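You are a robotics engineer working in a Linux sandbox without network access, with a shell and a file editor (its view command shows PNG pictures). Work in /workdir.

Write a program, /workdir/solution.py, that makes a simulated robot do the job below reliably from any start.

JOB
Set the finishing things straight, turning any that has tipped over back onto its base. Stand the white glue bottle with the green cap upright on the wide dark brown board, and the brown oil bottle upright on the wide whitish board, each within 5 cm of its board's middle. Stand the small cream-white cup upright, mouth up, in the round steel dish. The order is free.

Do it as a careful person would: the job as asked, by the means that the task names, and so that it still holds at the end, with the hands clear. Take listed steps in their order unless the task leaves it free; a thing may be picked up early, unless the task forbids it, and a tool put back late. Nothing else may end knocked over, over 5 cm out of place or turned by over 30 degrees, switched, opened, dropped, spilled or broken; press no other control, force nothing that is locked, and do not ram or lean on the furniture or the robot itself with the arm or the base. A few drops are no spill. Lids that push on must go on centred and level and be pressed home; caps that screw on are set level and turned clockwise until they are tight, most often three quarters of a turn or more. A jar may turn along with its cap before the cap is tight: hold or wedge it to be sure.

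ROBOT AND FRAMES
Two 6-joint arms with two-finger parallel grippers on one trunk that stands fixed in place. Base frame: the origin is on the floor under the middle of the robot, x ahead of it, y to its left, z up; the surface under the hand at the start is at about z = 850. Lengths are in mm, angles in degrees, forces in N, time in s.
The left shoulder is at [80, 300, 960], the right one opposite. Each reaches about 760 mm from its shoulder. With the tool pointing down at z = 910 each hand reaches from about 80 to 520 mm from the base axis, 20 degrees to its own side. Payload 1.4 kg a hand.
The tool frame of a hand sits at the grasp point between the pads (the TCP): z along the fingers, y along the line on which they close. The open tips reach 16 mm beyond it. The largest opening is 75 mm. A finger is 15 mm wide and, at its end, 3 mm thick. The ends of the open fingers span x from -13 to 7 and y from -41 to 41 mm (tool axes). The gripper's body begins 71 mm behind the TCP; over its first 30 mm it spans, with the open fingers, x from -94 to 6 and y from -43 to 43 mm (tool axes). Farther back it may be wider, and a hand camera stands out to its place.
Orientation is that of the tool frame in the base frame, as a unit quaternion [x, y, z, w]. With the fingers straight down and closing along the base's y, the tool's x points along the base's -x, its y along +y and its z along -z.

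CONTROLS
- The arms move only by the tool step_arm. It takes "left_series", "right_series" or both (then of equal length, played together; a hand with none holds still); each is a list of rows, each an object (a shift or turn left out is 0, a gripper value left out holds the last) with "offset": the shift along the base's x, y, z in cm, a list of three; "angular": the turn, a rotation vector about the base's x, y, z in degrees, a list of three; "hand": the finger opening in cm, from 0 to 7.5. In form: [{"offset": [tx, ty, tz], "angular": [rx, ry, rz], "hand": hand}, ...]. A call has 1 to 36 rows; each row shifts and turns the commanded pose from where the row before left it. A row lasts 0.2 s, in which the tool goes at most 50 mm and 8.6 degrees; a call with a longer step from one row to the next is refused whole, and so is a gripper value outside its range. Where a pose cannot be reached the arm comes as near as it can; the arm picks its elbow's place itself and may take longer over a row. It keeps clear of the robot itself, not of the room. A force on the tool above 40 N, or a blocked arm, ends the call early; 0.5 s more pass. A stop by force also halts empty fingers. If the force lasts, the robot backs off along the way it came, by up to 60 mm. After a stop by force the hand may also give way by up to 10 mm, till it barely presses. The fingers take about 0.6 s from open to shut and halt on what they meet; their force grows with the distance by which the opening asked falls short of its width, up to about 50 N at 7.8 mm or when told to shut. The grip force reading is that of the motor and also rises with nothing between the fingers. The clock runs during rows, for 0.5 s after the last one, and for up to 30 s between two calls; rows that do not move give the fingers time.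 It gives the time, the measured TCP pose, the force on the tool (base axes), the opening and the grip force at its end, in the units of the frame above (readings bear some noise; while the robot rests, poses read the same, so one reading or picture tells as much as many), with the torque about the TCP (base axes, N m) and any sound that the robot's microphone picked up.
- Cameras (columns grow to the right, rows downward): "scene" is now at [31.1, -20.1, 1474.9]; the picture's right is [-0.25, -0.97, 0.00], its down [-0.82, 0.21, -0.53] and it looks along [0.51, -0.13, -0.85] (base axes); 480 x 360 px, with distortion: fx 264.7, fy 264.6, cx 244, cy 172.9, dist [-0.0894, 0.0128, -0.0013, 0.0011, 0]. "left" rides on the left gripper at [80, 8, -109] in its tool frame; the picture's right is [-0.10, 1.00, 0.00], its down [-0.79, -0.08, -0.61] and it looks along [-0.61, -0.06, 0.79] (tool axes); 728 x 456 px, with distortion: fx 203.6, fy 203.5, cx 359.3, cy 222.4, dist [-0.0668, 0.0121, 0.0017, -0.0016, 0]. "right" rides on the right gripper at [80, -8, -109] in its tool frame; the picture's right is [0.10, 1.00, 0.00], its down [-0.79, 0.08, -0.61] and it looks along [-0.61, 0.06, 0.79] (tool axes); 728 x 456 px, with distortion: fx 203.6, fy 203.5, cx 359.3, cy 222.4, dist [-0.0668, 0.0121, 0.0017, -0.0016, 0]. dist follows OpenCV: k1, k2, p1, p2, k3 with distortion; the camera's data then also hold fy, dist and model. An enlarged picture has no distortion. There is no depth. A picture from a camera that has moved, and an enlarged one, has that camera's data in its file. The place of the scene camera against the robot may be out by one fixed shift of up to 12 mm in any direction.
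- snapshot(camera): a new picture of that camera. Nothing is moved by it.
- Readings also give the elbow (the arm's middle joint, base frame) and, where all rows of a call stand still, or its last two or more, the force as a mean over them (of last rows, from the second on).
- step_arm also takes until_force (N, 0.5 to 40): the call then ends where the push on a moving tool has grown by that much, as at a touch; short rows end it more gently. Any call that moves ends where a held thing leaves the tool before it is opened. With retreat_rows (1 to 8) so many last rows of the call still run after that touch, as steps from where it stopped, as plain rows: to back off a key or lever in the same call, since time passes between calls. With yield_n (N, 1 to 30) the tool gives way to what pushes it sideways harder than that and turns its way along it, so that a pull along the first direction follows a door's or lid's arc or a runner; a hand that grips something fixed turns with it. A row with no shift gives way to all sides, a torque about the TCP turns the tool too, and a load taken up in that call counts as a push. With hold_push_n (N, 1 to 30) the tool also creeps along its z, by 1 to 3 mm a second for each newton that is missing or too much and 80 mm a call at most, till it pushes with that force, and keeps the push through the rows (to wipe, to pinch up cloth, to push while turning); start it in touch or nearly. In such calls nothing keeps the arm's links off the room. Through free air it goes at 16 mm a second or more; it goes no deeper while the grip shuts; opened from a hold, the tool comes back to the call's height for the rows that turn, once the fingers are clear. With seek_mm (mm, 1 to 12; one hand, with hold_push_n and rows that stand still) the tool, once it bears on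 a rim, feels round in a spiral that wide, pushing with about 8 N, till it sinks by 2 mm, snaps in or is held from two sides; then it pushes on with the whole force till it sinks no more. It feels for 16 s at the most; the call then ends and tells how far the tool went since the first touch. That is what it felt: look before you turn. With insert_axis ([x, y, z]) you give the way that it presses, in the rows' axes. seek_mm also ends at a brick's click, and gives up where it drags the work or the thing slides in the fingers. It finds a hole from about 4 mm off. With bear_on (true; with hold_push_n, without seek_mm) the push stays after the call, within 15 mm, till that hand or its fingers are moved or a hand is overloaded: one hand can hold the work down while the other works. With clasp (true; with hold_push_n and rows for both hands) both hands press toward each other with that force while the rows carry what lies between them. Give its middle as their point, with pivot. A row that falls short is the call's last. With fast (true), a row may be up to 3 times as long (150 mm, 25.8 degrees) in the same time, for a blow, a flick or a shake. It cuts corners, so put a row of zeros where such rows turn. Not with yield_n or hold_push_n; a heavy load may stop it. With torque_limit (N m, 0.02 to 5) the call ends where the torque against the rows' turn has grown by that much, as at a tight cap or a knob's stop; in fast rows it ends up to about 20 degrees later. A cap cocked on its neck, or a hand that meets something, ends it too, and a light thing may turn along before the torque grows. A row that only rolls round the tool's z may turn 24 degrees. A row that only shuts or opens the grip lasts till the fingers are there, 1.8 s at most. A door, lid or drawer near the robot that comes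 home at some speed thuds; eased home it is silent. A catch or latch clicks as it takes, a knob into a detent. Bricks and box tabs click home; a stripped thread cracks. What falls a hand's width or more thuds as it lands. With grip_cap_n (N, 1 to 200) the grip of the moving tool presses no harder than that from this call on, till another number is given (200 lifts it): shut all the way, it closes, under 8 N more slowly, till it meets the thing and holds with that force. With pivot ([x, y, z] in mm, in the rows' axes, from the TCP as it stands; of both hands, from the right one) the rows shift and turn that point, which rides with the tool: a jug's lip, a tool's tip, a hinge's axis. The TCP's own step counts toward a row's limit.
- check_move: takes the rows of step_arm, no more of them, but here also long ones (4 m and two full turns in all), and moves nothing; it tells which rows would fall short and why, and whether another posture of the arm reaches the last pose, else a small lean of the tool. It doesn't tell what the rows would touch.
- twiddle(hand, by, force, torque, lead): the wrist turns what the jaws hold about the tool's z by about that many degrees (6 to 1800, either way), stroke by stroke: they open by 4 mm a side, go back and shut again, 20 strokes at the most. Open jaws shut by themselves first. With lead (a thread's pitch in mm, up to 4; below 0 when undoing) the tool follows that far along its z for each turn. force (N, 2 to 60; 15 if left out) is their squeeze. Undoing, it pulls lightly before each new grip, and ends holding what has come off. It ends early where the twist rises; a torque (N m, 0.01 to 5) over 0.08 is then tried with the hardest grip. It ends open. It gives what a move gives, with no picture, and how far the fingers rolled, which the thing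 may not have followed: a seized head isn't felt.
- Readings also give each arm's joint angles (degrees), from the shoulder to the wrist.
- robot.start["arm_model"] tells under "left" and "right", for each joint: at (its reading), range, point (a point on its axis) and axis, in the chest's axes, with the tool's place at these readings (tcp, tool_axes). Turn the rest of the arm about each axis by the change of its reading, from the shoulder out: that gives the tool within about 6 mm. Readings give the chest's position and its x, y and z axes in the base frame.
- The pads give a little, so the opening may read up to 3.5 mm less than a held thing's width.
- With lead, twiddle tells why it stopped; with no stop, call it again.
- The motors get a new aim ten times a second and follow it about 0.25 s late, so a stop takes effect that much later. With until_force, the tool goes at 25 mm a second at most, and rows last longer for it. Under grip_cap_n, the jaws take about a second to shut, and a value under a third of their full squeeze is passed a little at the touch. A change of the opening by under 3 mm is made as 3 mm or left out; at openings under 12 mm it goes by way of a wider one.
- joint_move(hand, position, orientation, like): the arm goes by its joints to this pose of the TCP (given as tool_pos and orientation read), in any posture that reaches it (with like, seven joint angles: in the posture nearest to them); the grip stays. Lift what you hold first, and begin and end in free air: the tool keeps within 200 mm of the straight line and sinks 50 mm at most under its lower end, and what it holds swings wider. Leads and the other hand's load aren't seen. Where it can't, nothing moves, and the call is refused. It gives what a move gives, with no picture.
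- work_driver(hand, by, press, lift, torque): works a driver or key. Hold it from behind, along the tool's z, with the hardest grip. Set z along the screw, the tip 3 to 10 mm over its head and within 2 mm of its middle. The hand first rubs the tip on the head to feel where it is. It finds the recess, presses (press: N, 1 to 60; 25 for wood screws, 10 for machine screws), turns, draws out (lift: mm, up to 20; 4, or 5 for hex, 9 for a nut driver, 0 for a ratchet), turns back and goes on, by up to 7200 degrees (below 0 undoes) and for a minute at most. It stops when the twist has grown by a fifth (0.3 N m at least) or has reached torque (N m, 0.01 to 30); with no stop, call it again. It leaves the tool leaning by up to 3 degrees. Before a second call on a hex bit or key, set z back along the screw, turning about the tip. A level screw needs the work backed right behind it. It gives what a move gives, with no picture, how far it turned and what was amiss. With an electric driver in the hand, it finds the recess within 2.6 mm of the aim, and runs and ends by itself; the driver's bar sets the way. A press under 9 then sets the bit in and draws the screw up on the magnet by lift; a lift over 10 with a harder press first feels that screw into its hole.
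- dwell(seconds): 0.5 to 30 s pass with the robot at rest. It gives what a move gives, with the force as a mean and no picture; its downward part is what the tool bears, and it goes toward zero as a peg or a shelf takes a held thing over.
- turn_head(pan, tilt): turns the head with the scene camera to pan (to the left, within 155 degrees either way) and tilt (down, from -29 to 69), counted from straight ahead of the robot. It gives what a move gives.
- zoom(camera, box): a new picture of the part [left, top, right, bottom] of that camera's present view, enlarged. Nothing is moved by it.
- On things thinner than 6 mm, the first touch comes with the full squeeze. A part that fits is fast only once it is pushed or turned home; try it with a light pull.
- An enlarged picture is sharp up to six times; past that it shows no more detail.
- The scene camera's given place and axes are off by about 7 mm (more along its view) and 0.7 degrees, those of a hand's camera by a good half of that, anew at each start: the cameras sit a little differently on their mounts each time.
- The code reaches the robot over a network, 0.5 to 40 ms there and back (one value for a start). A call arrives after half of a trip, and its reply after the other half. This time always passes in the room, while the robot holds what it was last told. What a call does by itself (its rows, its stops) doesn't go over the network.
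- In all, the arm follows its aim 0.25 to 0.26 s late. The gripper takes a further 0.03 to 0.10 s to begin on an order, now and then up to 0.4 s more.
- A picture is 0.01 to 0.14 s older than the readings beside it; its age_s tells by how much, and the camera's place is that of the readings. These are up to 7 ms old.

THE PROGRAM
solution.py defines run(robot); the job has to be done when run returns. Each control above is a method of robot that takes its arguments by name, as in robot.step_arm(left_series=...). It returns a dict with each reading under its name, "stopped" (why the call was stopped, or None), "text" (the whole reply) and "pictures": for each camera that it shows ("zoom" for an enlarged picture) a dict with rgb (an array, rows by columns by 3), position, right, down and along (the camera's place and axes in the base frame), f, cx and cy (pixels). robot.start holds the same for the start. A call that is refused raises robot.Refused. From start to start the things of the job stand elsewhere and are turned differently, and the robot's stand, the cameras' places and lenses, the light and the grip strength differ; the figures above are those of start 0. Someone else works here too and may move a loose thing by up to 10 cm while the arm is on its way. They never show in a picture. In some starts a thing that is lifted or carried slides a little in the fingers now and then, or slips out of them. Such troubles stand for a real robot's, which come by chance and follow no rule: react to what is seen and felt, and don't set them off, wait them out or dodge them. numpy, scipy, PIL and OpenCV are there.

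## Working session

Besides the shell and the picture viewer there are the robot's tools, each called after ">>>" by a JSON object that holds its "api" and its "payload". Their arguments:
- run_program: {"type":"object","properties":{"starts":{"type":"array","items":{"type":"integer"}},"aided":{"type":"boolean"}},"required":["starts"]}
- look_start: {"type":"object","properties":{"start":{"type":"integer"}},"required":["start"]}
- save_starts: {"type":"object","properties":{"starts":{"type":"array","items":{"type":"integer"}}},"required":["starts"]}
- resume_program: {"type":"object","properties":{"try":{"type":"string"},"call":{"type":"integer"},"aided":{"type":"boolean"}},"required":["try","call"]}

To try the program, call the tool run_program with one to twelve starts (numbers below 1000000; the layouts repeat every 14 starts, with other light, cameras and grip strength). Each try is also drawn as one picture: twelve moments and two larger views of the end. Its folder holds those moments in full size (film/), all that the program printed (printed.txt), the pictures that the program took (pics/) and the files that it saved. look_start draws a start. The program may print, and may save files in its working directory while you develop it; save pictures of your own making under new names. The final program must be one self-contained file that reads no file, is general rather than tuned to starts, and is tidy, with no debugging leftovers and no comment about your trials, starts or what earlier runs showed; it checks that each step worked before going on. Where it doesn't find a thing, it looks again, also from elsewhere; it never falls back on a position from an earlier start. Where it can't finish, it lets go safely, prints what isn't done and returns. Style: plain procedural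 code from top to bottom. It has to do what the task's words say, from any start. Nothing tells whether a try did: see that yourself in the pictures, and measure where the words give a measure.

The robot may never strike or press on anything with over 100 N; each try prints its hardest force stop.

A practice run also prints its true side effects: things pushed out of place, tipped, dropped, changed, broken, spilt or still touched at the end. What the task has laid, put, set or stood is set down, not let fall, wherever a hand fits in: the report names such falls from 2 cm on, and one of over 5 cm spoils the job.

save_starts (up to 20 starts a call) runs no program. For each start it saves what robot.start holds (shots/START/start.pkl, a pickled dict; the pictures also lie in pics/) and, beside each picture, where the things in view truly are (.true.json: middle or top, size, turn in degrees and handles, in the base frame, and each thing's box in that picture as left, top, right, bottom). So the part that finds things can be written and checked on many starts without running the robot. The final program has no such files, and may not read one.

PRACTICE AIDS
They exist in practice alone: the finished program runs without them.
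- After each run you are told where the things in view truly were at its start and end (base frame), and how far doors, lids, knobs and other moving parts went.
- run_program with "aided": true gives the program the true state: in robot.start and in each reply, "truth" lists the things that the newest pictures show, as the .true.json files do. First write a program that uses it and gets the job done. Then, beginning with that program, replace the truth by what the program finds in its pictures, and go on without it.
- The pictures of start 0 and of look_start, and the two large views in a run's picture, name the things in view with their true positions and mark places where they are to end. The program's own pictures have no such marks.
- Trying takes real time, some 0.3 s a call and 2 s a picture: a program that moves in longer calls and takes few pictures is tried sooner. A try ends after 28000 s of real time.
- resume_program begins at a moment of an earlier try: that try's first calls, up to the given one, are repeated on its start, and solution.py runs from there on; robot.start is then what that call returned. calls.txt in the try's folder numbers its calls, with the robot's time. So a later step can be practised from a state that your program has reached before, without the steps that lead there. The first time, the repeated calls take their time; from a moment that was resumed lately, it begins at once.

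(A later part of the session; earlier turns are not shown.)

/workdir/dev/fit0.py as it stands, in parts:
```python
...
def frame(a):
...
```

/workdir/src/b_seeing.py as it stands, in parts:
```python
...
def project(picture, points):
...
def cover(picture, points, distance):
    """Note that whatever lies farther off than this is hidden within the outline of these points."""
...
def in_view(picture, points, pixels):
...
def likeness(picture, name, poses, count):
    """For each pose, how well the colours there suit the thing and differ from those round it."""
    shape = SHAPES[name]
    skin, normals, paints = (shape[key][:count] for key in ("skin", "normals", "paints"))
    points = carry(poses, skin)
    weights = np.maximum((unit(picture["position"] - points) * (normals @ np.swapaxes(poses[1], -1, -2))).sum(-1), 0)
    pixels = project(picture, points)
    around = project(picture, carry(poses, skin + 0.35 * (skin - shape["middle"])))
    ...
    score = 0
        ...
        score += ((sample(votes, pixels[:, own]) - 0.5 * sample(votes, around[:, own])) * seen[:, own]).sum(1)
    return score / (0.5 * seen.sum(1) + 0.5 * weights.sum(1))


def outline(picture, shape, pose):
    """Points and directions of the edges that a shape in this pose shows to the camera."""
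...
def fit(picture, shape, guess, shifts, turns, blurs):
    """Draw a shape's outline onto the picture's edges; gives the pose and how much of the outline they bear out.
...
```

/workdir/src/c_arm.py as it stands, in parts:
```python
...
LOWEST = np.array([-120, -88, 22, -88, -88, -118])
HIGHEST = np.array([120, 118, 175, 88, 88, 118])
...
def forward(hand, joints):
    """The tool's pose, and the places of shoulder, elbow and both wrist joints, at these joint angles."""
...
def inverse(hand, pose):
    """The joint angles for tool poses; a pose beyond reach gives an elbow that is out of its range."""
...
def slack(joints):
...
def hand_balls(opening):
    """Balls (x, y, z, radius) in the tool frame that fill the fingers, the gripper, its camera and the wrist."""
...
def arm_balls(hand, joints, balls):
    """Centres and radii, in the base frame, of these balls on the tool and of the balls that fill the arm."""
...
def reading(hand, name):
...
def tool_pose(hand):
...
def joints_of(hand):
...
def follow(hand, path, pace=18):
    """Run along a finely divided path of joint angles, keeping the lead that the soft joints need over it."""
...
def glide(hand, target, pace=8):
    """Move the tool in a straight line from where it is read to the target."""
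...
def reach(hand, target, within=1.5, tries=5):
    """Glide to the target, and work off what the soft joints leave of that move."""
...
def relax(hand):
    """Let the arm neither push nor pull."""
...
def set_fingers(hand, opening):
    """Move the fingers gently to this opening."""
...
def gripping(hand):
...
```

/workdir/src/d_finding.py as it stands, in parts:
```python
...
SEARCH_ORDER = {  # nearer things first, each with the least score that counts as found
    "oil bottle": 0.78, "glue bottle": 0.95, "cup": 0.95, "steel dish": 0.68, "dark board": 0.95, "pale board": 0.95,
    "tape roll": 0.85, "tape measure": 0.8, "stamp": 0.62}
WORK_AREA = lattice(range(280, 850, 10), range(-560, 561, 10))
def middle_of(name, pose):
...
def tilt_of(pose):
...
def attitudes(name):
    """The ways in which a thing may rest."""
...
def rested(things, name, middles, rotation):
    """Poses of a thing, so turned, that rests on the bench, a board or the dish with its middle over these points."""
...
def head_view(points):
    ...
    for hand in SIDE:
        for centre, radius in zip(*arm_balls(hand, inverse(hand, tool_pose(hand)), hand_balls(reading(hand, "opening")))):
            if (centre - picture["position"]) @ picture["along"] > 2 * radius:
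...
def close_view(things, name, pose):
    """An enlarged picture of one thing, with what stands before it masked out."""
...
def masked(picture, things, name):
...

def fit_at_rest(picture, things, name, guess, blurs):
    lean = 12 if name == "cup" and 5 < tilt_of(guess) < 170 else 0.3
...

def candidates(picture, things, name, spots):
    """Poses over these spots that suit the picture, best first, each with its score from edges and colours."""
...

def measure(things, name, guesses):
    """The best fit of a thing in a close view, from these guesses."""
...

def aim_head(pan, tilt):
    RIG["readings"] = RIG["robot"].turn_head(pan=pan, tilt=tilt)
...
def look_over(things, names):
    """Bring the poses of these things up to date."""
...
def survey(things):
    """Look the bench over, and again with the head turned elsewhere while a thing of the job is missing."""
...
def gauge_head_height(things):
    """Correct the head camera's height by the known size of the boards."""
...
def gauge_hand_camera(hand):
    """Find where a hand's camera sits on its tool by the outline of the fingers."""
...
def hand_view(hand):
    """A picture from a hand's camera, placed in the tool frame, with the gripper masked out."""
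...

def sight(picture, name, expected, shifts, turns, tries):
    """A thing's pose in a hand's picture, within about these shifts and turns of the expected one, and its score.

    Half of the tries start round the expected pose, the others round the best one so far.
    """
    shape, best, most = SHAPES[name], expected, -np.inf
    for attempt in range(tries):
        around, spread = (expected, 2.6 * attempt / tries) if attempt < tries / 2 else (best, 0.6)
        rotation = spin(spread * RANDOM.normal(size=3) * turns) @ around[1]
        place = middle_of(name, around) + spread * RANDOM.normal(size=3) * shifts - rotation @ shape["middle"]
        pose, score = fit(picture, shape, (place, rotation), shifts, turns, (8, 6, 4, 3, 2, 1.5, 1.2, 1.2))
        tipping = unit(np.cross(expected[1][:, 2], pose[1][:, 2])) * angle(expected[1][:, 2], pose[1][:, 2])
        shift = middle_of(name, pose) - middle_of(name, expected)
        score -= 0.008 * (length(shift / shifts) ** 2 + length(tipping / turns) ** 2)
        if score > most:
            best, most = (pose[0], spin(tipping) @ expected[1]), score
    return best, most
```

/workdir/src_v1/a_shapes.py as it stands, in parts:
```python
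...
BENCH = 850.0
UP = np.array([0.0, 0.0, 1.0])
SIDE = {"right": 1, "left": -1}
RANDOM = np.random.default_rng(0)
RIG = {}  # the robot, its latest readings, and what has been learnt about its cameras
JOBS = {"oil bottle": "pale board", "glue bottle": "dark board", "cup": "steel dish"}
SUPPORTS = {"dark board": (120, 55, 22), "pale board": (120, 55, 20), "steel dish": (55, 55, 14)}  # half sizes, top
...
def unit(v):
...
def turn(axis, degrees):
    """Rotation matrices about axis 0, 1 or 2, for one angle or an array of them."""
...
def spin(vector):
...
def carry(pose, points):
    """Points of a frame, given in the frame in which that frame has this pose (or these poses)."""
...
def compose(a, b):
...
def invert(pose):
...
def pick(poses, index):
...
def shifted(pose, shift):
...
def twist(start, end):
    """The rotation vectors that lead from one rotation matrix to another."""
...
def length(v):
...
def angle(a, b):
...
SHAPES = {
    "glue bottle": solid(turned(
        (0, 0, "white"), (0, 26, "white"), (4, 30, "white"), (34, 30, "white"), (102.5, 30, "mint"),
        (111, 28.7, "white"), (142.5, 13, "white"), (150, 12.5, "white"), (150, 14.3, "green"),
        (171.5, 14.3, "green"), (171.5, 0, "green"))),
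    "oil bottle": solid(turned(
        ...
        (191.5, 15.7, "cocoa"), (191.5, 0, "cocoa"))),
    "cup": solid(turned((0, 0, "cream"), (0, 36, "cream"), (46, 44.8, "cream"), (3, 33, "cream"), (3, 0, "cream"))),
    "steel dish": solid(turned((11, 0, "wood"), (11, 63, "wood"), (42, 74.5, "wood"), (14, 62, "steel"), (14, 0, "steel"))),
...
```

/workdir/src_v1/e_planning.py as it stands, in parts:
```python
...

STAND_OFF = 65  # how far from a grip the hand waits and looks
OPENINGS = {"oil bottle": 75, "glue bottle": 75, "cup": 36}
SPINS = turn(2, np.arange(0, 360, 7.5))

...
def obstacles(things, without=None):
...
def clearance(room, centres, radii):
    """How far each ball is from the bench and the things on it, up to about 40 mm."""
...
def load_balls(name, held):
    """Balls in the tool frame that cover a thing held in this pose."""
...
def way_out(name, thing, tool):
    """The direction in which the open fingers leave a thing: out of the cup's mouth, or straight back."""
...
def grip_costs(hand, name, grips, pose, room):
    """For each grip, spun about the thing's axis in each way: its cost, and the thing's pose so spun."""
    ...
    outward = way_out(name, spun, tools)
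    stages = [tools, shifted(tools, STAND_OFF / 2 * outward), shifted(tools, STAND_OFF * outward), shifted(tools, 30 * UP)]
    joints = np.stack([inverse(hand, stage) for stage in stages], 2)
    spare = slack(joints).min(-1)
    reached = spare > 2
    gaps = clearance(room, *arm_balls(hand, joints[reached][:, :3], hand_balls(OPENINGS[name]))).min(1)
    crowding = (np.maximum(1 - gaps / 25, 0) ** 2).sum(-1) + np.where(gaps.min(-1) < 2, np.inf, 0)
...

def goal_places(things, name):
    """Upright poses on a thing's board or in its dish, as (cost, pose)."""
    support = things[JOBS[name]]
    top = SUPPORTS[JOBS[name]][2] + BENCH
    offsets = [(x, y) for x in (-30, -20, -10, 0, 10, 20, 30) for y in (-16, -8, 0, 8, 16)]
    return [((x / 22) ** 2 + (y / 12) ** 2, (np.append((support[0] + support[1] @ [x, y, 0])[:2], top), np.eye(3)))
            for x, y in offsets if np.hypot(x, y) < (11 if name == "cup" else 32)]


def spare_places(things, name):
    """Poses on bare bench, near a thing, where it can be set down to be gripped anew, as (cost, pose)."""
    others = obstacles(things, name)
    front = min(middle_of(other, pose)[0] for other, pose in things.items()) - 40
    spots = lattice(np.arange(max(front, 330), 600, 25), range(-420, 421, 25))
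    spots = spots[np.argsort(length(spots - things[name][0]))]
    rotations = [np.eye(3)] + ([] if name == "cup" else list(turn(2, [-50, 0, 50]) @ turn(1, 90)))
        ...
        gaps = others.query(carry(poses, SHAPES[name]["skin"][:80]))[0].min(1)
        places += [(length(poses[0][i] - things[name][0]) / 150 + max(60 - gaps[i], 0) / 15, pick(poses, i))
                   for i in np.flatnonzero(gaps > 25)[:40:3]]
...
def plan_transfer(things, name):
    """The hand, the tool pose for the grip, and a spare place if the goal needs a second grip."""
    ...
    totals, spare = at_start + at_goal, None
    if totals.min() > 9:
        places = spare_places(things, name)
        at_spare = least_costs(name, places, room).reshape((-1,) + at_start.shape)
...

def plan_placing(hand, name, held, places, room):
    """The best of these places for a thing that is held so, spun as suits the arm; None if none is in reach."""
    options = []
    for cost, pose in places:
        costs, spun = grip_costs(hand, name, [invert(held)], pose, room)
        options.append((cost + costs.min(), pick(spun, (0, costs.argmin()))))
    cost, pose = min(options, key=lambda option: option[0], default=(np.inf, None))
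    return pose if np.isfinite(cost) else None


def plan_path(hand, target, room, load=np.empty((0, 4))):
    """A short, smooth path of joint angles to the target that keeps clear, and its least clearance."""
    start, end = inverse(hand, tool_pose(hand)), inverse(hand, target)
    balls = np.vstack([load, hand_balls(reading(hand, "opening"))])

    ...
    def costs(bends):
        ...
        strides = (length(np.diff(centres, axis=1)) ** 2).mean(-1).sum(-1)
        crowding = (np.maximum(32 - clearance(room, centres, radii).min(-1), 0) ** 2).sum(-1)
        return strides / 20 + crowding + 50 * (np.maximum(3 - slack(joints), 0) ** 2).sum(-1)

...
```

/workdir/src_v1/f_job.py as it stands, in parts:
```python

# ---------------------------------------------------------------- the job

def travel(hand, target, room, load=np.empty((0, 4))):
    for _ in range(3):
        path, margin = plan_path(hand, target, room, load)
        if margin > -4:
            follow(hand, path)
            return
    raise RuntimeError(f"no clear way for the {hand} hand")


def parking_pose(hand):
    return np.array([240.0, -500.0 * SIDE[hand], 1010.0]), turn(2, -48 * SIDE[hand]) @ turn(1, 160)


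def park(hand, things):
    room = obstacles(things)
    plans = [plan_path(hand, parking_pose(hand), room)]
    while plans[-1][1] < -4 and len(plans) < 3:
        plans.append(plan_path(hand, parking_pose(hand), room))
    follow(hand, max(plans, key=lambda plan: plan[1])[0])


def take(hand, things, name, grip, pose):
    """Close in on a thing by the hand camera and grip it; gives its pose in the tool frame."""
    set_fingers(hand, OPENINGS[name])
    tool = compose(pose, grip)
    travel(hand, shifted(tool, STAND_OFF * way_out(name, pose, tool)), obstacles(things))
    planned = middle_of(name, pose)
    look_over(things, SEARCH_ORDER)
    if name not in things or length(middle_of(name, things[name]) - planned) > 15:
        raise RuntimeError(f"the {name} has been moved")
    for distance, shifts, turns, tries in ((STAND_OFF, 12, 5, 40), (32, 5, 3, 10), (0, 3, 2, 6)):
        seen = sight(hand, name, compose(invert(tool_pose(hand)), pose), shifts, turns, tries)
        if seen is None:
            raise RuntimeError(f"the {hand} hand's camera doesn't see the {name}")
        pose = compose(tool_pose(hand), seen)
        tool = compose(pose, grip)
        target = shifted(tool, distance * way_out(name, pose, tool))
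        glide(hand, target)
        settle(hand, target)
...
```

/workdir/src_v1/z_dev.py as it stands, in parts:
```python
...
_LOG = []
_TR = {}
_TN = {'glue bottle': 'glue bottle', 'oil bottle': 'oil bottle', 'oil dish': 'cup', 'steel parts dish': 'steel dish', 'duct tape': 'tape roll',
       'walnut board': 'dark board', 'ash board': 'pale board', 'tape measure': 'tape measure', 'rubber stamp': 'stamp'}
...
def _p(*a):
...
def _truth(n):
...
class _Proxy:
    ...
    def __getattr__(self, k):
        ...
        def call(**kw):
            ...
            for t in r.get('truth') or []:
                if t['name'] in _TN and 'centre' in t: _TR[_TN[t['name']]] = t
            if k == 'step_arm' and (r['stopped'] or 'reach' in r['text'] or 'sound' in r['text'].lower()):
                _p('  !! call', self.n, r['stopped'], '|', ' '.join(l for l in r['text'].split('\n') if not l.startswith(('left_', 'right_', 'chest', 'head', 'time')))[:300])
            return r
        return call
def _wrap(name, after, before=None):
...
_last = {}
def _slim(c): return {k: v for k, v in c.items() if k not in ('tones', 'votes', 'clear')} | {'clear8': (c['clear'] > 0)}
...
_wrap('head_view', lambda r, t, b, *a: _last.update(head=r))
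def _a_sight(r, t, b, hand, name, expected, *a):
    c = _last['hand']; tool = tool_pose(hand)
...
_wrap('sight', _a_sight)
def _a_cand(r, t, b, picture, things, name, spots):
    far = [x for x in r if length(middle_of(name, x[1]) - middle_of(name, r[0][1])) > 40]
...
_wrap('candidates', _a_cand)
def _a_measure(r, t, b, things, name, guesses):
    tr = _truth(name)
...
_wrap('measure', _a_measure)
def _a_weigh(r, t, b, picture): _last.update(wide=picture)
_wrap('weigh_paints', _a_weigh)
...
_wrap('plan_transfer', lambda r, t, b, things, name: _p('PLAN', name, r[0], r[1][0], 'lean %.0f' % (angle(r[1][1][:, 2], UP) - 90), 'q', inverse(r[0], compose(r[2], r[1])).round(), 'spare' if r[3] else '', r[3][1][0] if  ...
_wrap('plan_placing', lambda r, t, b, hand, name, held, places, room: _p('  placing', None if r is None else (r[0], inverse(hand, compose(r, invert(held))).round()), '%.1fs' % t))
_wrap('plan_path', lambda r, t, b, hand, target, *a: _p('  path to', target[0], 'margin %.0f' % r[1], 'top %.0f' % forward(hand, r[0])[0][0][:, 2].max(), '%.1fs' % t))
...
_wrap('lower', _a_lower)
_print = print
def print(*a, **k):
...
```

```bash
cd /workdir && export OMP_NUM_THREADS=1 OPENBLAS_NUM_THREADS=1 && python - <<'E'
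def sub(s,a,b):
    assert s.count(a)==1,(s.count(a),a)
    return s.replace(a,b)
p='src/a_shapes.py'; s=open(p).read()
s=sub(s,'(0, 0, "cream"), (0, 36, "cream"), (46, 44.8, "cream"), (3, 33, "cream")','(0, 0, "cream"), (0, 36, "cream"), (46, 44.8, "plain"), (3, 33, "cream")')
open(p,'w').write(s)
p='src/b_seeing.py'; s=open(p).read()
s=sub(s,'''    skin, normals, paints = (shape[key][:count] for key in ("skin", "normals", "paints"))
''','''    skin, normals, paints = (shape[key][shape["paints"] != "plain"][:count] for key in ("skin", "normals", "paints"))
''')
s=sub(s,'return score / (0.5 * seen.sum(1) + 0.5 * weights.sum(1))','return score / (0.5 * seen.sum(1) + 0.5 * weights.sum(1) + 1e-9)')
open(p,'w').write(s)

p='src/d_finding.py'; s=open(p).read()
s=sub(s,'arm_balls(hand, inverse(hand, tool_pose(hand)), ','arm_balls(hand, joints_of(hand), ')
a=s.index('def fit_at_rest'); b=s.index('def candidates')
s=s[:a]+'''def fit_at_rest(picture, things, name, pose, blurs):
    for stage in np.array_split(blurs, 2):
        lean = 12 if name == "cup" and 5 < tilt_of(pose) < 170 else 0.3
        pose = pick(rested(things, name, middle_of(name, pose)[None], pose[1]), 0)
        pose, edges = fit(picture, SHAPES[name], pose, (20, 20, 0.3), (lean, lean, 15), stage)
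    return pose, edges


'''+s[b:]
a=s.index('def measure'); b=s.index('def aim_head')
s=s[:a]+'''def measure(picture, things, name, guesses):
    """The best fit of a thing in a close view, from these guesses, with its score from edges and colours."""
    close = close_view(things, name, guesses[0])
    if name == "cup":
        middle = middle_of(name, guesses[0])
        guesses = guesses + [(middle - rotation @ SHAPES[name]["middle"], rotation) for rotation in attitudes(name)]
    fits = [fit_at_rest(close, things, name, guess, (12, 8, 6, 4, 3, 2, 1.5, 1.5)) for guess in guesses]
    scores = [edges + likeness(picture, name, pick(pose, None), 300)[0] for pose, edges in fits]
    return max(scores), fits[np.argmax(scores)][0]


def locate(view, things, name):
    """Bring one thing's pose up to date: keep it, find it anew, or strike it out if it is plainly gone."""
    picture, spots, least = masked(view, things, name), WORK_AREA, SEARCH_ORDER[name]
    if name in things:
        place = middle_of(name, things[name])
        points, _ = outline(picture, SHAPES[name], things[name])
        shown = in_view(picture, points, project(picture, points)).mean()
        pose, edges = fit_at_rest(picture, things, name, things[name], (2, 1.5, 1, 1))
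        score = edges + likeness(picture, name, pick(pose, None), 300)[0]
        in_place = length(middle_of(name, pose) - place) < 5 and edges > 0.35 and score > least * (0.5 + 0.5 * shown)
        if in_place or shown < 0.3:
            return
        spots = spots[length((spots - place)[:, :2]) < 130]
    found, results = candidates(picture, things, name, spots), []
    bar = max(least - 0.15, found[0][0] - 0.25)
    while found and found[0][0] > bar and len(results) < 3:
        near = [length(middle_of(name, pose) - middle_of(name, found[0][1])) < 45 for _, pose in found]
        results.append(measure(picture, things, name, [pose for (_, pose), close in zip(found, near) if close][:5]))
        found = [entry for entry, close in zip(found, near) if not close]
    score, pose = max(results, key=lambda result: result[0], default=(0, None))
    if score > least:
        things[name] = pose
    elif name in things and shown > 0.8:
        del things[name]


'''+s[b:]
s=s[:s.index('def sight(')]+'''def sight(picture, name, expected, shifts, turns, tries):
    """A thing's pose in a hand's picture, within about these shifts and turns of the expected one, and its score.

    Half of the tries start round the expected pose, the others round the best one so far.
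    """
    shape, best, most = SHAPES[name], expected, -np.inf
    for attempt in range(tries):
        around, spread = (expected, 2.6 * attempt / tries) if attempt < tries / 2 else (best, 0.5)
        middle = middle_of(name, around)
        middle = middle + (spread * RANDOM.normal(size=3) + RANDOM.normal() * unit(middle - picture["position"])) * shifts
        rotation = spin(spread * RANDOM.normal(size=3) * turns) @ around[1]
        guess = middle - rotation @ shape["middle"], rotation
        pose, score = fit(picture, shape, guess, shifts, turns, (8, 6, 4, 3, 2, 1.5, 1.2, 1.2))
        tipping = unit(np.cross(expected[1][:, 2], pose[1][:, 2])) * angle(expected[1][:, 2], pose[1][:, 2])
        shift = middle_of(name, pose) - middle_of(name, expected)
        score -= 0.008 * (length(shift / shifts) ** 2 + length(tipping / turns) ** 2)
        if score > most:
            best, most = (pose[0], spin(tipping) @ expected[1]), score
    return best, most
'''
open(p,'w').write(s)

p='src/e_planning.py'; s=open(p).read()
s=sub(s,'''STAND_OFF = 65  # how far from a grip the hand waits and looks
OPENINGS = {"oil bottle": 75, "glue bottle": 75, "cup": 36}''','''STAND_OFF = 65  # how far from a grip the hand waits and looks
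HOVER = 55  # how high over its place a carried thing waits
OPENINGS = {"oil bottle": 75, "glue bottle": 75, "cup": 28}''')
s=sub(s,'''shifted(tools, 30 * UP)]
    joints = np.stack([inverse(hand, stage) for stage in stages], 2)
    spare = slack(joints).min(-1)
    reached = spare > 2
''','''shifted(tools, HOVER * UP)]
    joints = np.stack([inverse(hand, stage) for stage in stages], 2)
    spare = slack(joints).min(-1)
    reached = (slack(joints[:, :, 0]) > 3) & (spare > -10)
''')
a=s.index('def goal_places'); b=s.index('def spare_places')
s=s[:a]+'''def goal_places(things, name):
    """Upright poses on a thing's board or in its dish, as (cost, pose)."""
    support = things[JOBS[name]]
    top = SUPPORTS[JOBS[name]][2] + BENCH
    offsets = [(0, 0)] if name == "cup" else [(x, y) for x in (-24, -12, 0, 12, 24) for y in (-14, 0, 14)]
    return [((x / 20) ** 2 + (y / 12) ** 2, (np.append((support[0] + support[1] @ [x, y, 0])[:2], top), np.eye(3)))
            for x, y in offsets]


'''+s[b:]
a=s.index('def plan_placing'); b=s.index('def plan_path')
s=s[:a]+'''def plan_placing(hand, name, held, places, room):
    """The tool pose that sets a thing, held so, on the best of these places; None if none is in reach."""
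    options, now = [], tool_pose(hand)
    for cost, pose in places:
        costs, spun = grip_costs(hand, name, [invert(held)], pose, room)
        tools = compose(pick(spun, 0), invert(held))
        changes = length(tools[0] + HOVER * UP - now[0]) + 2 * length(twist(now[1], tools[1]))
        costs = cost + costs[0] + np.minimum(changes / 40, 1)
        options.append((costs.min(), pick(tools, costs.argmin())))
    cost, tool = min(options, key=lambda option: option[0], default=(np.inf, None))
    return tool if np.isfinite(cost) else None


'''+s[b:]
s=sub(s,'start, end = inverse(hand, tool_pose(hand)), inverse(hand, target)','start, end = joints_of(hand), np.clip(inverse(hand, target), LOWEST, HIGHEST)')
s=sub(s,'''        crowding = (np.maximum(32 - clearance(room, centres, radii).min(-1), 0) ** 2).sum(-1)
''','''        crowding = (np.maximum(32 - clearance(room, centres - SAG, radii).min(-1), 0) ** 2).sum(-1)
''')
s=sub(s,'''OPENINGS = {''','''SAG = 20 * UP  # how much lower than it is read the hand may be
OPENINGS = {''')
open(p,'w').write(s)

open('src/f_job.py','w').write('''

# ---------------------------------------------------------------- the job

def travel(hand, target, room, load=np.empty((0, 4))):
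    """Go to the target by a clear way; with a load, in legs, since the arm sags differently along the way."""
    for _ in range(3):
        path, margin = plan_path(hand, target, room, load)
        if margin > -4:
            for leg in np.array_split(path, 3 if len(load) and np.ptp(path, axis=0).max() > 15 else 1):
                follow(hand, leg)
            return
    raise RuntimeError(f"no clear way for the {hand} hand")


def parking_pose(hand):
    return np.array([240.0, -500.0 * SIDE[hand], 1010.0]), turn(2, -48 * SIDE[hand]) @ turn(1, 160)


def park(hand, things):
    room = obstacles(things)
    plans = [plan_path(hand, parking_pose(hand), room)]
    while plans[-1][1] < -4 and len(plans) < 3:
        plans.append(plan_path(hand, parking_pose(hand), room))
    follow(hand, max(plans, key=lambda plan: plan[1])[0])
    relax(hand)


def take(hand, things, name, grip, pose):
    """Close in on a thing by the hand camera and grip it; gives its pose in the tool frame."""
    set_fingers(hand, OPENINGS[name])
    tool = compose(pose, grip)
    travel(hand, shifted(tool, STAND_OFF * way_out(name, pose, tool)), obstacles(things))
    planned = pose
    look_over(things, SEARCH_ORDER)
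    if name not in things or length(middle_of(name, things[name]) - middle_of(name, planned)) > 15:
        raise RuntimeError(f"the {name} is no longer where it was")
    if np.isinf(grip_costs(hand, name, [grip], pose, obstacles(things, name))[0][0, 0]):
        raise RuntimeError(f"something is in the way of the grip on the {name}")
    first_turns = 12 if name == "cup" else 5
    for distance, shifts, turns, tries in ((STAND_OFF, 14, first_turns, 200), (32, 5, 3, 40), (0, 3, 2, 20)):
        seen, score = sight(hand_view(hand), name, compose(invert(tool_pose(hand)), pose), shifts, turns, tries)
        if score < 0.38:
            raise RuntimeError(f"the {hand} hand's camera doesn't see the {name}")
        pose = compose(tool_pose(hand), seen)
        if angle(pose[1][:, 2], planned[1][:, 2]) > 16:
            things[name] = pose
            raise RuntimeError(f"the {name} lies otherwise than it seemed")
        tool = compose(pose, grip)
        reach(hand, shifted(tool, distance * way_out(name, pose, tool)), 1.5 if distance == 0 else 3)
    held = compose(invert(tool_pose(hand)), pose)
    set_fingers(hand, 0)
    del things[name]
    if not gripping(hand):
        raise RuntimeError(f"the {hand} hand has shut on nothing")
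    return held


def check_hold(hand, name, held):
    """Measure how a thing sits in the fingers now."""
    if not gripping(hand):
        raise RuntimeError(f"the {name} has slipped out of the {hand} hand")
    seen, score = sight(hand_view(hand), name, held, (10, 2, 10), (3, 10, 3), 80)
    return seen if score > 0.3 else held


def lift(hand, name, held, room):
    """Take up a thing's weight, then raise it, edging away from what stands next to it."""
    tool = tool_pose(hand)
    reach(hand, shifted(tool, 8 * UP), 4, 8)
    balls = np.vstack([load_balls(name, held), hand_balls(reading(hand, "opening"))])
    shifts = np.array([[x, y, HOVER] for x in (0, -15, 15) for y in (0, -15, 15)], float)
    joints = inverse(hand, (tool[0] + shifts[:, None] * np.array([[0.5], [1]]), tool[1]))
    gaps = clearance(room, *arm_balls(hand, joints, balls)).min(-1).sum(-1)
    merit = gaps - 0.2 * length(shifts[:, :2]) + 5 * np.minimum(slack(joints).min(-1) - 2, 0)
    reach(hand, shifted(tool, shifts[merit.argmax()]), 6, 3)


def sight_dish(hand, things, held):
    """Measure the dish past the held cup, so that the arm's own error drops out."""
    picture, tool = hand_view(hand), tool_pose(hand)
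    cover(picture, carry(held, SHAPES["cup"]["edges"][0]), 0)
    seen, score = sight(picture, "steel dish", compose(invert(tool), things["steel dish"]), 14, 4, 120)
    if score > 0.35:
        things["steel dish"] = np.append(compose(tool, seen)[0][:2], BENCH), np.eye(3)


def bring(hand, things, name, held, spare):
    """Carry a thing to above its place, looking again at the hold and the place on arrival.

    Gives the hold and the tool pose that sets the thing down.
    """
    origin = middle_of(name, compose(tool_pose(hand), held))
    for _ in range(6):
        room = obstacles(things)
        places = [spare] if spare else goal_places(things, name) if JOBS[name] in things else []
        target = plan_placing(hand, name, held, places, room)
        if target is None:
            target = plan_placing(hand, name, held, spare_places(things, name, origin), room)
            if target is None:
                raise RuntimeError(f"the {name} can't be set down as it is held")
            spare = 0, compose(target, held)
        above, now = shifted(target, HOVER * UP), tool_pose(hand)
        if length(above[0] - now[0]) < 15 and length(twist(above[1], now[1])) < 6:
            return held, target
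        travel(hand, above, room, load_balls(name, held))
        reach(hand, above, 4, 3)
        held = check_hold(hand, name, held)
        things[name] = compose(tool_pose(hand), held)
        look_over(things, [other for other in SEARCH_ORDER if other != name])
        del things[name]
        if name == "cup" and JOBS[name] in things and not spare:
            sight_dish(hand, things, held)
    raise RuntimeError(f"the {name} doesn't stay over its place")


def lower(hand, target):
    """Go down over the target in small steps until the held thing rests, so that the hand no longer follows."""
    glide(hand, shifted(target, 35 * UP), 6)
    lags, pushes = [0.0], [reading(hand, "wrist_force")[2]]
    while tool_pose(hand)[0][2] > target[0][2] - 45 and len(lags) < 45:
        height = tool_pose(hand)[0][2]
        glide(hand, (np.append(target[0][:2], height - 4), target[1]))
        lags.append(lags[-1] + 4 - (height - tool_pose(hand)[0][2]))
        pushes.append(reading(hand, "wrist_force")[2])
        if lags[-1] - min(lags[-6:]) > (6 if pushes[-1] - min(pushes[-4:]) > 6 else 13):
            height = tool_pose(hand)[0][2]
            relax(hand)
            if height - tool_pose(hand)[0][2] < 4:
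                return
    raise RuntimeError("nothing was felt under the held thing")


def let_go(hand, things, name, held):
    """Open the fingers, centre them round the thing and draw them away."""
    set_fingers(hand, OPENINGS[name])
    seen, score = sight(hand_view(hand), name, held, 4, 4, 40)
    seen, tool = seen if score > 0.3 else held, tool_pose(hand)
    things[name] = compose(tool, seen)
    if name != "cup":
        at_fingers = seen[0] - seen[1][:, 2] * (seen[0] @ seen[1][:, 2])
        tool = shifted(tool, tool[1][:, 1] * np.clip(at_fingers[1], -6, 6))
        reach(hand, tool, 2, 3)
    for share in (0.3, 0.6, 1):
        glide(hand, shifted(tool, share * STAND_OFF * way_out(name, things[name], tool)))


def give_up(hand, things, name):
    """Set down what the hand still holds, and back away."""
    if gripping(hand):
        lower(hand, shifted(tool_pose(hand), -HOVER * UP))
    if reading(hand, "opening") < OPENINGS[name] - 5:
        set_fingers(hand, OPENINGS[name])
    tool = tool_pose(hand)
    glide(hand, shifted(tool, -50 * tool[1][:, 2]))
    look_over(things, SEARCH_ORDER)


def transfer(things, name):
    """Move a thing to its place, or to a spare place from which it can be gripped better."""
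    hand, grip, pose, spare = plan_transfer(things, name)
    try:
        held = take(hand, things, name, grip, pose)
        lift(hand, name, held, obstacles(things))
        held, target = bring(hand, things, name, check_hold(hand, name, held), spare)
        lower(hand, target)
        let_go(hand, things, name, held)
    except RuntimeError as trouble:
        print(f"{name}: {trouble}")
        give_up(hand, things, name)
    park(hand, things)
    things.pop(name, None)


def stands_right(things, name):
    if name not in things or JOBS[name] not in things:
        return False
    offset = length((things[name][0] - things[JOBS[name]][0])[:2])
    return tilt_of(things[name]) < 8 and offset < (28 if name == "cup" else 43)


def run(robot):
    RIG.update({"robot": robot, "readings": robot.start, "head shift": np.zeros(3)})
    RIG["aims"] = {hand: joints_of(hand) for hand in SIDE}
    for hand in SIDE:
        glide(hand, shifted(tool_pose(hand), 100 * UP), 18)
        follow(hand, np.linspace(joints_of(hand), inverse(hand, parking_pose(hand)), 100))
        set_fingers(hand, 75)
        gauge_hand_camera(hand)
    aim_head(0, 50)
    things = {}
    survey(things)
    gauge_head_height(things)
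    tries = dict.fromkeys(JOBS, 0)
    while True:
        open_jobs = [name for name in JOBS if not stands_right(things, name)]
        doable = [name for name in open_jobs if name in things and JOBS[name] in things and tries[name] < 4]
        if not doable:
            break
        name = doable[0]
        tries[name] += 1
        try:
            transfer(things, name)
        except RuntimeError as trouble:
            print(f"{name}: {trouble}")
        survey(things)
    for name in open_jobs:
        print(f"Not done: the {name} does not stand on its {JOBS[name]}.")
    if not open_jobs:
        print("Both bottles and the cup stand upright on their places.")
''')
p='src/e_planning.py'; s=open(p).read()
s=sub(s,'def spare_places(things, name):\n    """Poses on bare bench, near a thing, where it can be set down to be gripped anew, as (cost, pose)."""','def spare_places(things, name, origin):\n    """Poses on bare bench, near the origin, where a thing can be set down to be gripped anew, as (cost, pose)."""')
s=sub(s,'front = min(middle_of(other, pose)[0] for other, pose in things.items()) - 40','front = min([origin[0]] + [middle_of(other, pose)[0] for other, pose in things.items()]) - 40')
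s=sub(s,'length(spots - things[name][0])','length(spots - origin)')
s=sub(s,'length(poses[0][i] - things[name][0])','length(poses[0][i] - origin)')
s=sub(s,'places = spare_places(things, name)','places = spare_places(things, name, middle_of(name, things[name]))')
s=sub(s,'if totals.min() > 9:','if totals.min() > 12:')
open(p,'w').write(s)

p='src/z_dev.py'; s=open(p).read()
a=s.index('def _a_sight'); b=s.index('def _a_cand')
s=s[:a]+'''_wrap('hand_view', lambda r, t, b, h: _last.update(side=h))
def _a_sight(res, t, b, c, name, expected, *a):
    hand = _last['side']; tool = tool_pose(hand); r, sc = res
    _LOG.append(('sight', dict(call=RIG['robot'].n, pic=_slim(c), name=name, expected=expected, seen=r, score=sc, tool=tool, args=a, hand=hand, opening=reading(hand, 'opening'), truth=_truth(name))))
    w = compose(tool, r); tr = _truth(name)
    _p('  sight #%d' % (len(_LOG) - 1), name, 'sc %.2f' % sc, 'd', middle_of(name, r) - middle_of(name, expected), 'rot', twist(expected[1], r[1]), 'world', middle_of(name, w), 'tilt %.1f' % tilt_of(w),
       ('err %s ttilt %s' % (middle_of(name, w) - tr[0], tr[1])) if tr else '', 'open %.1f' % reading(hand, 'opening'), 'g %.0f' % reading(hand, 'grasp_force'))
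_wrap('sight', _a_sight)
'''+s[b:]
a=s.index('def _a_measure'); b=s.index('def _a_weigh')
s=s[:a]+'''def _a_measure(res, t, b, picture, things, name, guesses):
    tr = _truth(name); sc, r = res; col = likeness(picture, name, pick(r, None), 300)[0]
    _LOG.append(('measure', dict(call=RIG['robot'].n, pic=_slim(_last['head']), name=name, seen=r, score=sc, colour=col, guesses=guesses, things=dict(things), truth=tr)))
    _p('  measure #%d' % (len(_LOG) - 1), name, 'sc %.2f (%.2f+%.2f)' % (sc, sc - col, col), middle_of(name, r), 'tilt %.0f' % tilt_of(r), ('err %s ttilt %s' % (middle_of(name, r) - tr[0], tr[1])) if tr else '')
_wrap('measure', _a_measure)
'''+s[b:]
a=s.index("_wrap('plan_placing'"); b=s.index("_print = print")
s=s[:a]+'''_wrap('plan_placing', lambda r, t, b, hand, name, held, places, room: _p('  placing', None if r is None else (compose(r, held)[0], inverse(hand, r).round()), '%.1fs' % t))
_wrap('plan_path', lambda r, t, b, hand, target, *a: _p('  path to', target[0], 'margin %.0f' % r[1], 'top %.0f' % forward(hand, r[0])[0][0][:, 2].max(), '%.1fs' % t))
_wrap('reach', lambda r, t, b, hand, target, *a: _p('  reach', RIG['robot'].n - b, 'calls ->', tool_pose(hand)[0] - target[0], twist(target[1], tool_pose(hand)[1]), 'F', reading(hand, 'wrist_force'), 'lag', RIG['aims'][hand] - joints_of(hand)), lambda *a: RIG['robot'].n)
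def _a_follow(r, t, b, hand, path, *a):
    if np.ptp(path, axis=0).max() > 8 and not a: _p('    leg err', tool_pose(hand)[0] - forward(hand, path[-1])[0][0])
    _last.setdefault('steps', []).append('%.1f/%.0f' % (b - tool_pose(hand)[0][2], reading(hand, 'wrist_force')[2]))
_wrap('follow', _a_follow, lambda hand, *a: tool_pose(hand)[0][2])
_wrap('relax', lambda r, t, b, hand: _last.setdefault('steps', []).append('relax %s' % (tool_pose(hand)[0] - b)), lambda hand: tool_pose(hand)[0])
def _a_lower(r, t, b, hand, target, *a): _p('  lowered to', tool_pose(hand)[0] - target[0], twist(target[1], tool_pose(hand)[1]), ' '.join(_last.pop('steps', [])))
_wrap('lower', _a_lower, lambda *a: _last.pop('steps', None))
_wrap('set_fingers', lambda r, t, b, hand, o: _p('  fingers', o, reading(hand, 'opening'), 'g', reading(hand, 'grasp_force'), 'moved', tool_pose(hand)[0] - b), lambda hand, o: tool_pose(hand)[0])
'''+s[b:]
s=sub(s,"""                if t['name'] in _TN and 'centre' in t: _TR[_TN[t['name']]] = t
""","""                if t['name'] in _TN and 'centre' in t:
                    n = _TN[t['name']]
                    if n in _TR and length(np.subtract(t['centre'], _TR[n]['centre'])) > 3: _p('      ~~ truth', n, _TR[n]['centre'], '->', t['centre'], 'tilt', t.get('tilt'), 'call', self.n)
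                    _TR[n] = t
""")
s=sub(s,"'reach' in r['text'] or 'sound' in r['text'].lower()","'reach' in r['text'] or 'sound' in r['text'].lower() or 'heard' in r['text'].lower()")
open(p,'w').write(s)
E
dev/build.sh && cat dev/p1.py | head -40; ls dev/o1 dev/o2 dev/o3 dev/o4 | head -30
```

```text
1128 solution.py
from lib import *
pics=[]
for f in sorted(glob.glob('runs/00[34]*/log.pkl')):
    s=int(f.split('start')[1].split('/')[0]);L=pickle.load(open(f,'rb'))
    pics+=[(s,getpic(e)) for e in L if e[0]=='wide']
spots=lattice(range(300,850,14),range(-550,551,14))
for s,c in pics[int(sys.argv[1])::2]:
    prepare(c);weigh_paints(c);T=truth_of(s);things={}
    for n in ['oil bottle','glue bottle','cup','steel dish','dark board','pale board','tape roll','tape measure','stamp']:
        t=time.time();r=search(c,things,n,spots);pose=r[0][3];things[n]=pose;cover_thing(c,n,pose)
        far=[x for x in r if np.linalg.norm(middle_of(n,x[3])-middle_of(n,pose))>40]
        print(s,n.ljust(12),'%.2f e%.2f c%.2f'%r[0][:3],'next %.2f'%(far[0][0] if far else -1),(middle_of(n,pose)-middle_of(n,T[n])).round(0),'%.0f'%angle(pose[1][:,2],T[n][1][:,2]),'%.1fs'%(time.time()-t))
dev/o1
dev/o2
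dev/o3
dev/o4
```

>>> {"api": "run_program", "payload": {"starts": [0,2,1,4], "aided": true}}

```text
start 0: the program ran to its end; ended at 201 s after 136 calls; force stops 0; side effects: none; picture: runs/006_start0/film.png
truly, at the start (base frame, mm): glue bottle middle [347.0, -272.0, 880.0], turned -17.0 degrees; walnut board middle [714.0, -91.0, 861.0], turned 179.0 degrees; oil bottle middle [514.0, 105.0, 944.0], turned -90.0 degrees; ash board middle [596.0, 229.0, 860.0], turned -5.0 degrees; oil dish middle [423.0, -23.0, 891.0], turned -85.0 degrees; lid middle [323.0, -348.0, 880.0], turned -17.0 degrees; steel parts dish middle [513.0, -377.0, 871.0], turned 128.0 degrees; tape measure middle [450.0, -160.0, 883.0], turned -90.0 degrees; rubber stamp middle [465.0, 120.0, 889.0], turned -96.0 degrees; lid middle [514.0, 105.0, 1033.0], turned -90.0 degrees; oak rail middle [450.0, 570.0, 865.0], turned -90.0 degrees; wood shaving middle [590.0, -500.0, 852.0], turned -128.0 degrees; duct tape middle [517.0, -10.0, 874.0], turned -90.0 degrees; right dowel middle [670.0, 460.0, 898.0], slid to 0.0 (shut 0.0, open 14.0); glue brush middle [720.0, -280.0, 857.0], turned -90.0 degrees; wood shaving middle [600.0, -570.0, 853.0], turned 8.0 degrees
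truly, at the end (base frame, mm): glue bottle middle [726.0, -88.0, 956.0], turned -170.0 degrees; walnut board middle [714.0, -91.0, 861.0], turned 179.0 degrees; oil bottle middle [598.0, 235.0, 964.0], turned -75.0 degrees; ash board middle [596.0, 229.0, 860.0], turned -5.0 degrees; oil dish middle [423.0, -23.0, 891.0], turned -85.0 degrees; spare dish top [513.0, -377.0, 864.0], turned 128.0 degrees; oak rail middle [450.0, 570.0, 865.0], turned -90.0 degrees; ash offcut middle [365.0, 690.0, 862.0], turned -60.0 degrees; steel parts dish middle [513.0, -377.0, 871.0], turned 128.0 degrees; walnut offcut middle [430.0, 720.0, 862.0], turned -90.0 degrees; vice jaw middle [310.0, -850.0, 920.0], slid to 0.0 (shut 0.0, open 80.0); vice screw bar middle [235.0, -850.0, 896.0], turned to 0.0 degrees (shut 0.0, open 200.0); wood shaving middle [590.0, -500.0, 852.0], turned -128.0 degrees; oak stick middle [570.0, -680.0, 862.0], turned 0.0 degrees; tape measure middle [450.0, -160.0, 883.0], turned -90.0 degrees; right bench drawer middle [529.0, -565.0, 695.0], slid to 0.0 (shut 0.0, open 360.0)
truly, parts that move: right dowel slides from 0 (shut) to 14 (open) mm: 0 at the start, 0 to 0 on the way, 0 at the end; middle bench drawer slides from 0 (shut) to 360 (open) mm: 0 at the start, 0 to 0 on the way, 0 at the end; vice jaw slides from 0 (shut) to 80 (open) mm: 0 at the start, 0 to 0 on the way, 0 at the end; vice screw bar turns from 0 (shut) to 200 (open) degrees: 0 at the start, 0 to 0 on the way, 0 at the end; right bench drawer slides from 0 (shut) to 360 (open) mm: 0 at the start, 0 to 0 on the way, 0 at the end; left bench drawer slides from 0 (shut) to 360 (open) mm: 0 at the start, 0 to 0 on the way, 0 at the end
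cup: no grip on the cup leads to its place
cup: no grip on the cup leads to its place
cup: no grip on the cup leads to its place
cup: no grip on the cup leads to its place
Not done: the cup does not stand on its steel dish.

start 2: the program ran to its end; ended at 307 s after 202 calls; force stops 0; side effects: none; picture: runs/006_start2/film.png
truly, at the start (base frame, mm): glue bottle middle [491.0, -253.0, 879.0], turned -1.0 degrees; walnut board middle [769.0, -6.0, 861.0], turned -17.0 degrees; oil bottle middle [564.0, 155.0, 944.0], turned -90.0 degrees; ash board middle [695.0, 219.0, 860.0], turned 88.0 degrees; oil dish middle [473.0, 27.0, 891.0], turned -85.0 degrees; spare dish top [633.0, -257.0, 864.0], turned -79.0 degrees; lid middle [488.0, -332.0, 878.0], turned -1.0 degrees; rubber stamp middle [515.0, 170.0, 889.0], turned -96.0 degrees; tape measure middle [500.0, -110.0, 883.0], turned -90.0 degrees; steel parts dish middle [633.0, -257.0, 871.0], turned -79.0 degrees; lid middle [564.0, 155.0, 1033.0], turned -90.0 degrees; duct tape middle [567.0, 40.0, 874.0], turned -90.0 degrees; oak rail middle [500.0, 620.0, 865.0], turned -90.0 degrees; wood shaving middle [650.0, -520.0, 853.0], turned 8.0 degrees; right bench drawer middle [579.0, -515.0, 695.0], slid to 0.0 (shut 0.0, open 360.0); middle bench drawer middle [579.0, 75.0, 695.0], slid to 0.0 (shut 0.0, open 360.0)
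truly, at the end (base frame, mm): glue bottle middle [735.0, -15.0, 956.0], turned 34.0 degrees; walnut board middle [769.0, -6.0, 861.0], turned -17.0 degrees; oil bottle middle [696.0, 209.0, 964.0], turned -85.0 degrees; ash board middle [695.0, 219.0, 860.0], turned 88.0 degrees; oil dish middle [631.0, -258.0, 887.0], turned -174.0 degrees; spare dish top [633.0, -257.0, 864.0], turned -79.0 degrees; vice screw bar middle [285.0, -800.0, 896.0], turned to 0.0 degrees (shut 0.0, open 200.0); oak rail middle [500.0, 620.0, 865.0], turned -90.0 degrees; ash offcut middle [415.0, 740.0, 862.0], turned -60.0 degrees; vice jaw middle [360.0, -800.0, 920.0], slid to 0.0 (shut 0.0, open 80.0); walnut offcut middle [480.0, 770.0, 862.0], turned -90.0 degrees; oak stick middle [620.0, -630.0, 862.0], turned 0.0 degrees; wood shaving middle [640.0, -450.0, 852.0], turned -128.0 degrees; wood shaving middle [650.0, -520.0, 853.0], turned 8.0 degrees
truly, parts that move: right bench drawer slides from 0 (shut) to 360 (open) mm: 0 at the start, 0 to 0 on the way, 0 at the end; middle bench drawer slides from 0 (shut) to 360 (open) mm: 0 at the start, 0 to 0 on the way, 0 at the end; right dowel slides from 0 (shut) to 14 (open) mm: 0 at the start, 0 to 0 on the way, 0 at the end; vice screw bar turns from 0 (shut) to 200 (open) degrees: 0 at the start, 0 to 0 on the way, 0 at the end; vice jaw slides from 0 (shut) to 80 (open) mm: 0 at the start, 0 to 0 on the way, 0 at the end
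Both bottles and the cup stand upright on their places.

start 1: the program ran to its end; ended at 276 s after 184 calls; force stops 0; side effects: none; picture: runs/006_start1/film.png
truly, at the start (base frame, mm): glue bottle middle [403.0, -228.0, 880.0], turned -10.0 degrees; walnut board middle [726.0, 75.0, 861.0], turned -98.0 degrees; oil bottle middle [564.0, 155.0, 944.0], turned -90.0 degrees; ash board middle [588.0, 295.0, 860.0], turned 167.0 degrees; oil dish middle [473.0, 27.0, 891.0], turned -85.0 degrees; spare dish top [563.0, -265.0, 864.0], turned 66.0 degrees; lid middle [389.0, -307.0, 880.0], turned -10.0 degrees; rubber stamp middle [515.0, 170.0, 889.0], turned -96.0 degrees; steel parts dish middle [563.0, -265.0, 871.0], turned 66.0 degrees; lid middle [564.0, 155.0, 1033.0], turned -90.0 degrees; tape measure middle [499.0, -106.0, 883.0], turned -94.0 degrees; duct tape middle [567.0, 40.0, 874.0], turned -90.0 degrees; oak rail middle [500.0, 620.0, 865.0], turned -90.0 degrees; middle bench drawer middle [579.0, 75.0, 695.0], slid to 0.0 (shut 0.0, open 360.0); right dowel middle [720.0, 510.0, 898.0], slid to 0.0 (shut 0.0, open 14.0); right bench drawer middle [579.0, -515.0, 695.0], slid to 0.0 (shut 0.0, open 360.0)
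truly, at the end (base frame, mm): glue bottle middle [717.0, 59.0, 956.0], turned -168.0 degrees; walnut board middle [726.0, 75.0, 861.0], turned -98.0 degrees; oil bottle middle [592.0, 305.0, 964.0], turned -75.0 degrees; ash board middle [588.0, 295.0, 860.0], turned 167.0 degrees; oil dish middle [562.0, -263.0, 887.0], turned -155.0 degrees; spare dish top [563.0, -265.0, 864.0], turned 66.0 degrees; vice screw bar middle [285.0, -800.0, 896.0], turned to 0.0 degrees (shut 0.0, open 200.0); oak rail middle [500.0, 620.0, 865.0], turned -90.0 degrees; vice jaw middle [360.0, -800.0, 920.0], slid to 0.0 (shut 0.0, open 80.0); ash offcut middle [415.0, 740.0, 862.0], turned -60.0 degrees; walnut offcut middle [480.0, 770.0, 862.0], turned -90.0 degrees; lid middle [592.0, 305.0, 1053.0], turned -75.0 degrees; steel parts dish middle [563.0, -265.0, 871.0], turned 66.0 degrees; oak stick middle [620.0, -630.0, 862.0], turned 0.0 degrees; wood shaving middle [640.0, -450.0, 852.0], turned -128.0 degrees; wood shaving middle [650.0, -520.0, 853.0], turned 8.0 degrees
truly, parts that move: middle bench drawer slides from 0 (shut) to 360 (open) mm: 0 at the start, 0 to 0 on the way, 0 at the end; right dowel slides from 0 (shut) to 14 (open) mm: 0 at the start, 0 to 0 on the way, 0 at the end; right bench drawer slides from 0 (shut) to 360 (open) mm: 0 at the start, 0 to 0 on the way, 0 at the end; vice screw bar turns from 0 (shut) to 200 (open) degrees: 0 at the start, 0 to 0 on the way, 0 at the end; vice jaw slides from 0 (shut) to 80 (open) mm: 0 at the start, 0 to 0 on the way, 0 at the end
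cup: no grip on the cup leads to its place
cup: no grip on the cup leads to its place
cup: no grip on the cup leads to its place
Not done: the cup does not stand on its steel dish.

start 4: the program ran to its end; ended at 301 s after 179 calls; force stops 0; side effects: none; picture: runs/006_start4/film.png
truly, at the start (base frame, mm): glue bottle middle [441.0, -253.0, 879.0], turned -1.0 degrees; walnut board middle [650.0, 10.0, 861.0], turned -82.0 degrees; oil bottle middle [514.0, 155.0, 944.0], turned -90.0 degrees; ash board middle [646.0, 303.0, 860.0], turned 90.0 degrees; oil dish middle [423.0, 27.0, 891.0], turned -85.0 degrees; spare dish top [572.0, -327.0, 864.0], turned 157.0 degrees; lid middle [438.0, -332.0, 878.0], turned -1.0 degrees; rubber stamp middle [465.0, 170.0, 889.0], turned -96.0 degrees; lid middle [514.0, 155.0, 1033.0], turned -90.0 degrees; tape measure middle [450.0, -110.0, 883.0], turned -90.0 degrees; steel parts dish middle [572.0, -327.0, 871.0], turned 157.0 degrees; duct tape middle [517.0, 40.0, 874.0], turned -90.0 degrees; middle bench drawer middle [529.0, 75.0, 695.0], slid to 0.0 (shut 0.0, open 360.0); oak rail middle [450.0, 620.0, 865.0], turned -90.0 degrees; right dowel middle [670.0, 510.0, 898.0], slid to 0.0 (shut 0.0, open 14.0); right bench drawer middle [529.0, -515.0, 695.0], slid to 0.0 (shut 0.0, open 360.0)
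truly, at the end (base frame, mm): glue bottle middle [652.0, 19.0, 956.0], turned 52.0 degrees; walnut board middle [650.0, 10.0, 861.0], turned -82.0 degrees; oil bottle middle [514.0, 155.0, 944.0], turned -90.0 degrees; ash board middle [646.0, 303.0, 860.0], turned 90.0 degrees; oil dish middle [572.0, -331.0, 887.0], turned 174.0 degrees; spare dish top [572.0, -327.0, 864.0], turned 157.0 degrees; oak rail middle [450.0, 620.0, 865.0], turned -90.0 degrees; vice jaw middle [310.0, -800.0, 920.0], slid to 0.0 (shut 0.0, open 80.0); vice screw bar middle [235.0, -800.0, 896.0], turned to 0.0 degrees (shut 0.0, open 200.0); oak stick middle [570.0, -630.0, 862.0], turned 0.0 degrees; wood shaving middle [590.0, -450.0, 852.0], turned -128.0 degrees; rubber stamp middle [465.0, 170.0, 889.0], turned -96.0 degrees; wood shaving middle [600.0, -520.0, 853.0], turned 8.0 degrees; steel parts dish middle [572.0, -327.0, 871.0], turned 157.0 degrees; lid middle [514.0, 155.0, 1033.0], turned -90.0 degrees; walnut stick middle [570.0, -705.0, 862.0], turned 5.0 degrees
truly, parts that move: middle bench drawer slides from 0 (shut) to 360 (open) mm: 0 at the start, 0 to 0 on the way, 0 at the end; right dowel slides from 0 (shut) to 14 (open) mm: 0 at the start, 0 to 0 on the way, 0 at the end; right bench drawer slides from 0 (shut) to 360 (open) mm: 0 at the start, 0 to 0 on the way, 0 at the end; vice jaw slides from 0 (shut) to 80 (open) mm: 0 at the start, 0 to 0 on the way, 0 at the end; vice screw bar turns from 0 (shut) to 200 (open) degrees: 0 at the start, 0 to 0 on the way, 0 at the end
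oil bottle: the left hand's camera doesn't see the oil bottle
oil bottle: the left hand's camera doesn't see the oil bottle
oil bottle: the left hand's camera doesn't see the oil bottle
oil bottle: the left hand's camera doesn't see the oil bottle
Not done: the oil bottle does not stand on its pale board.
```

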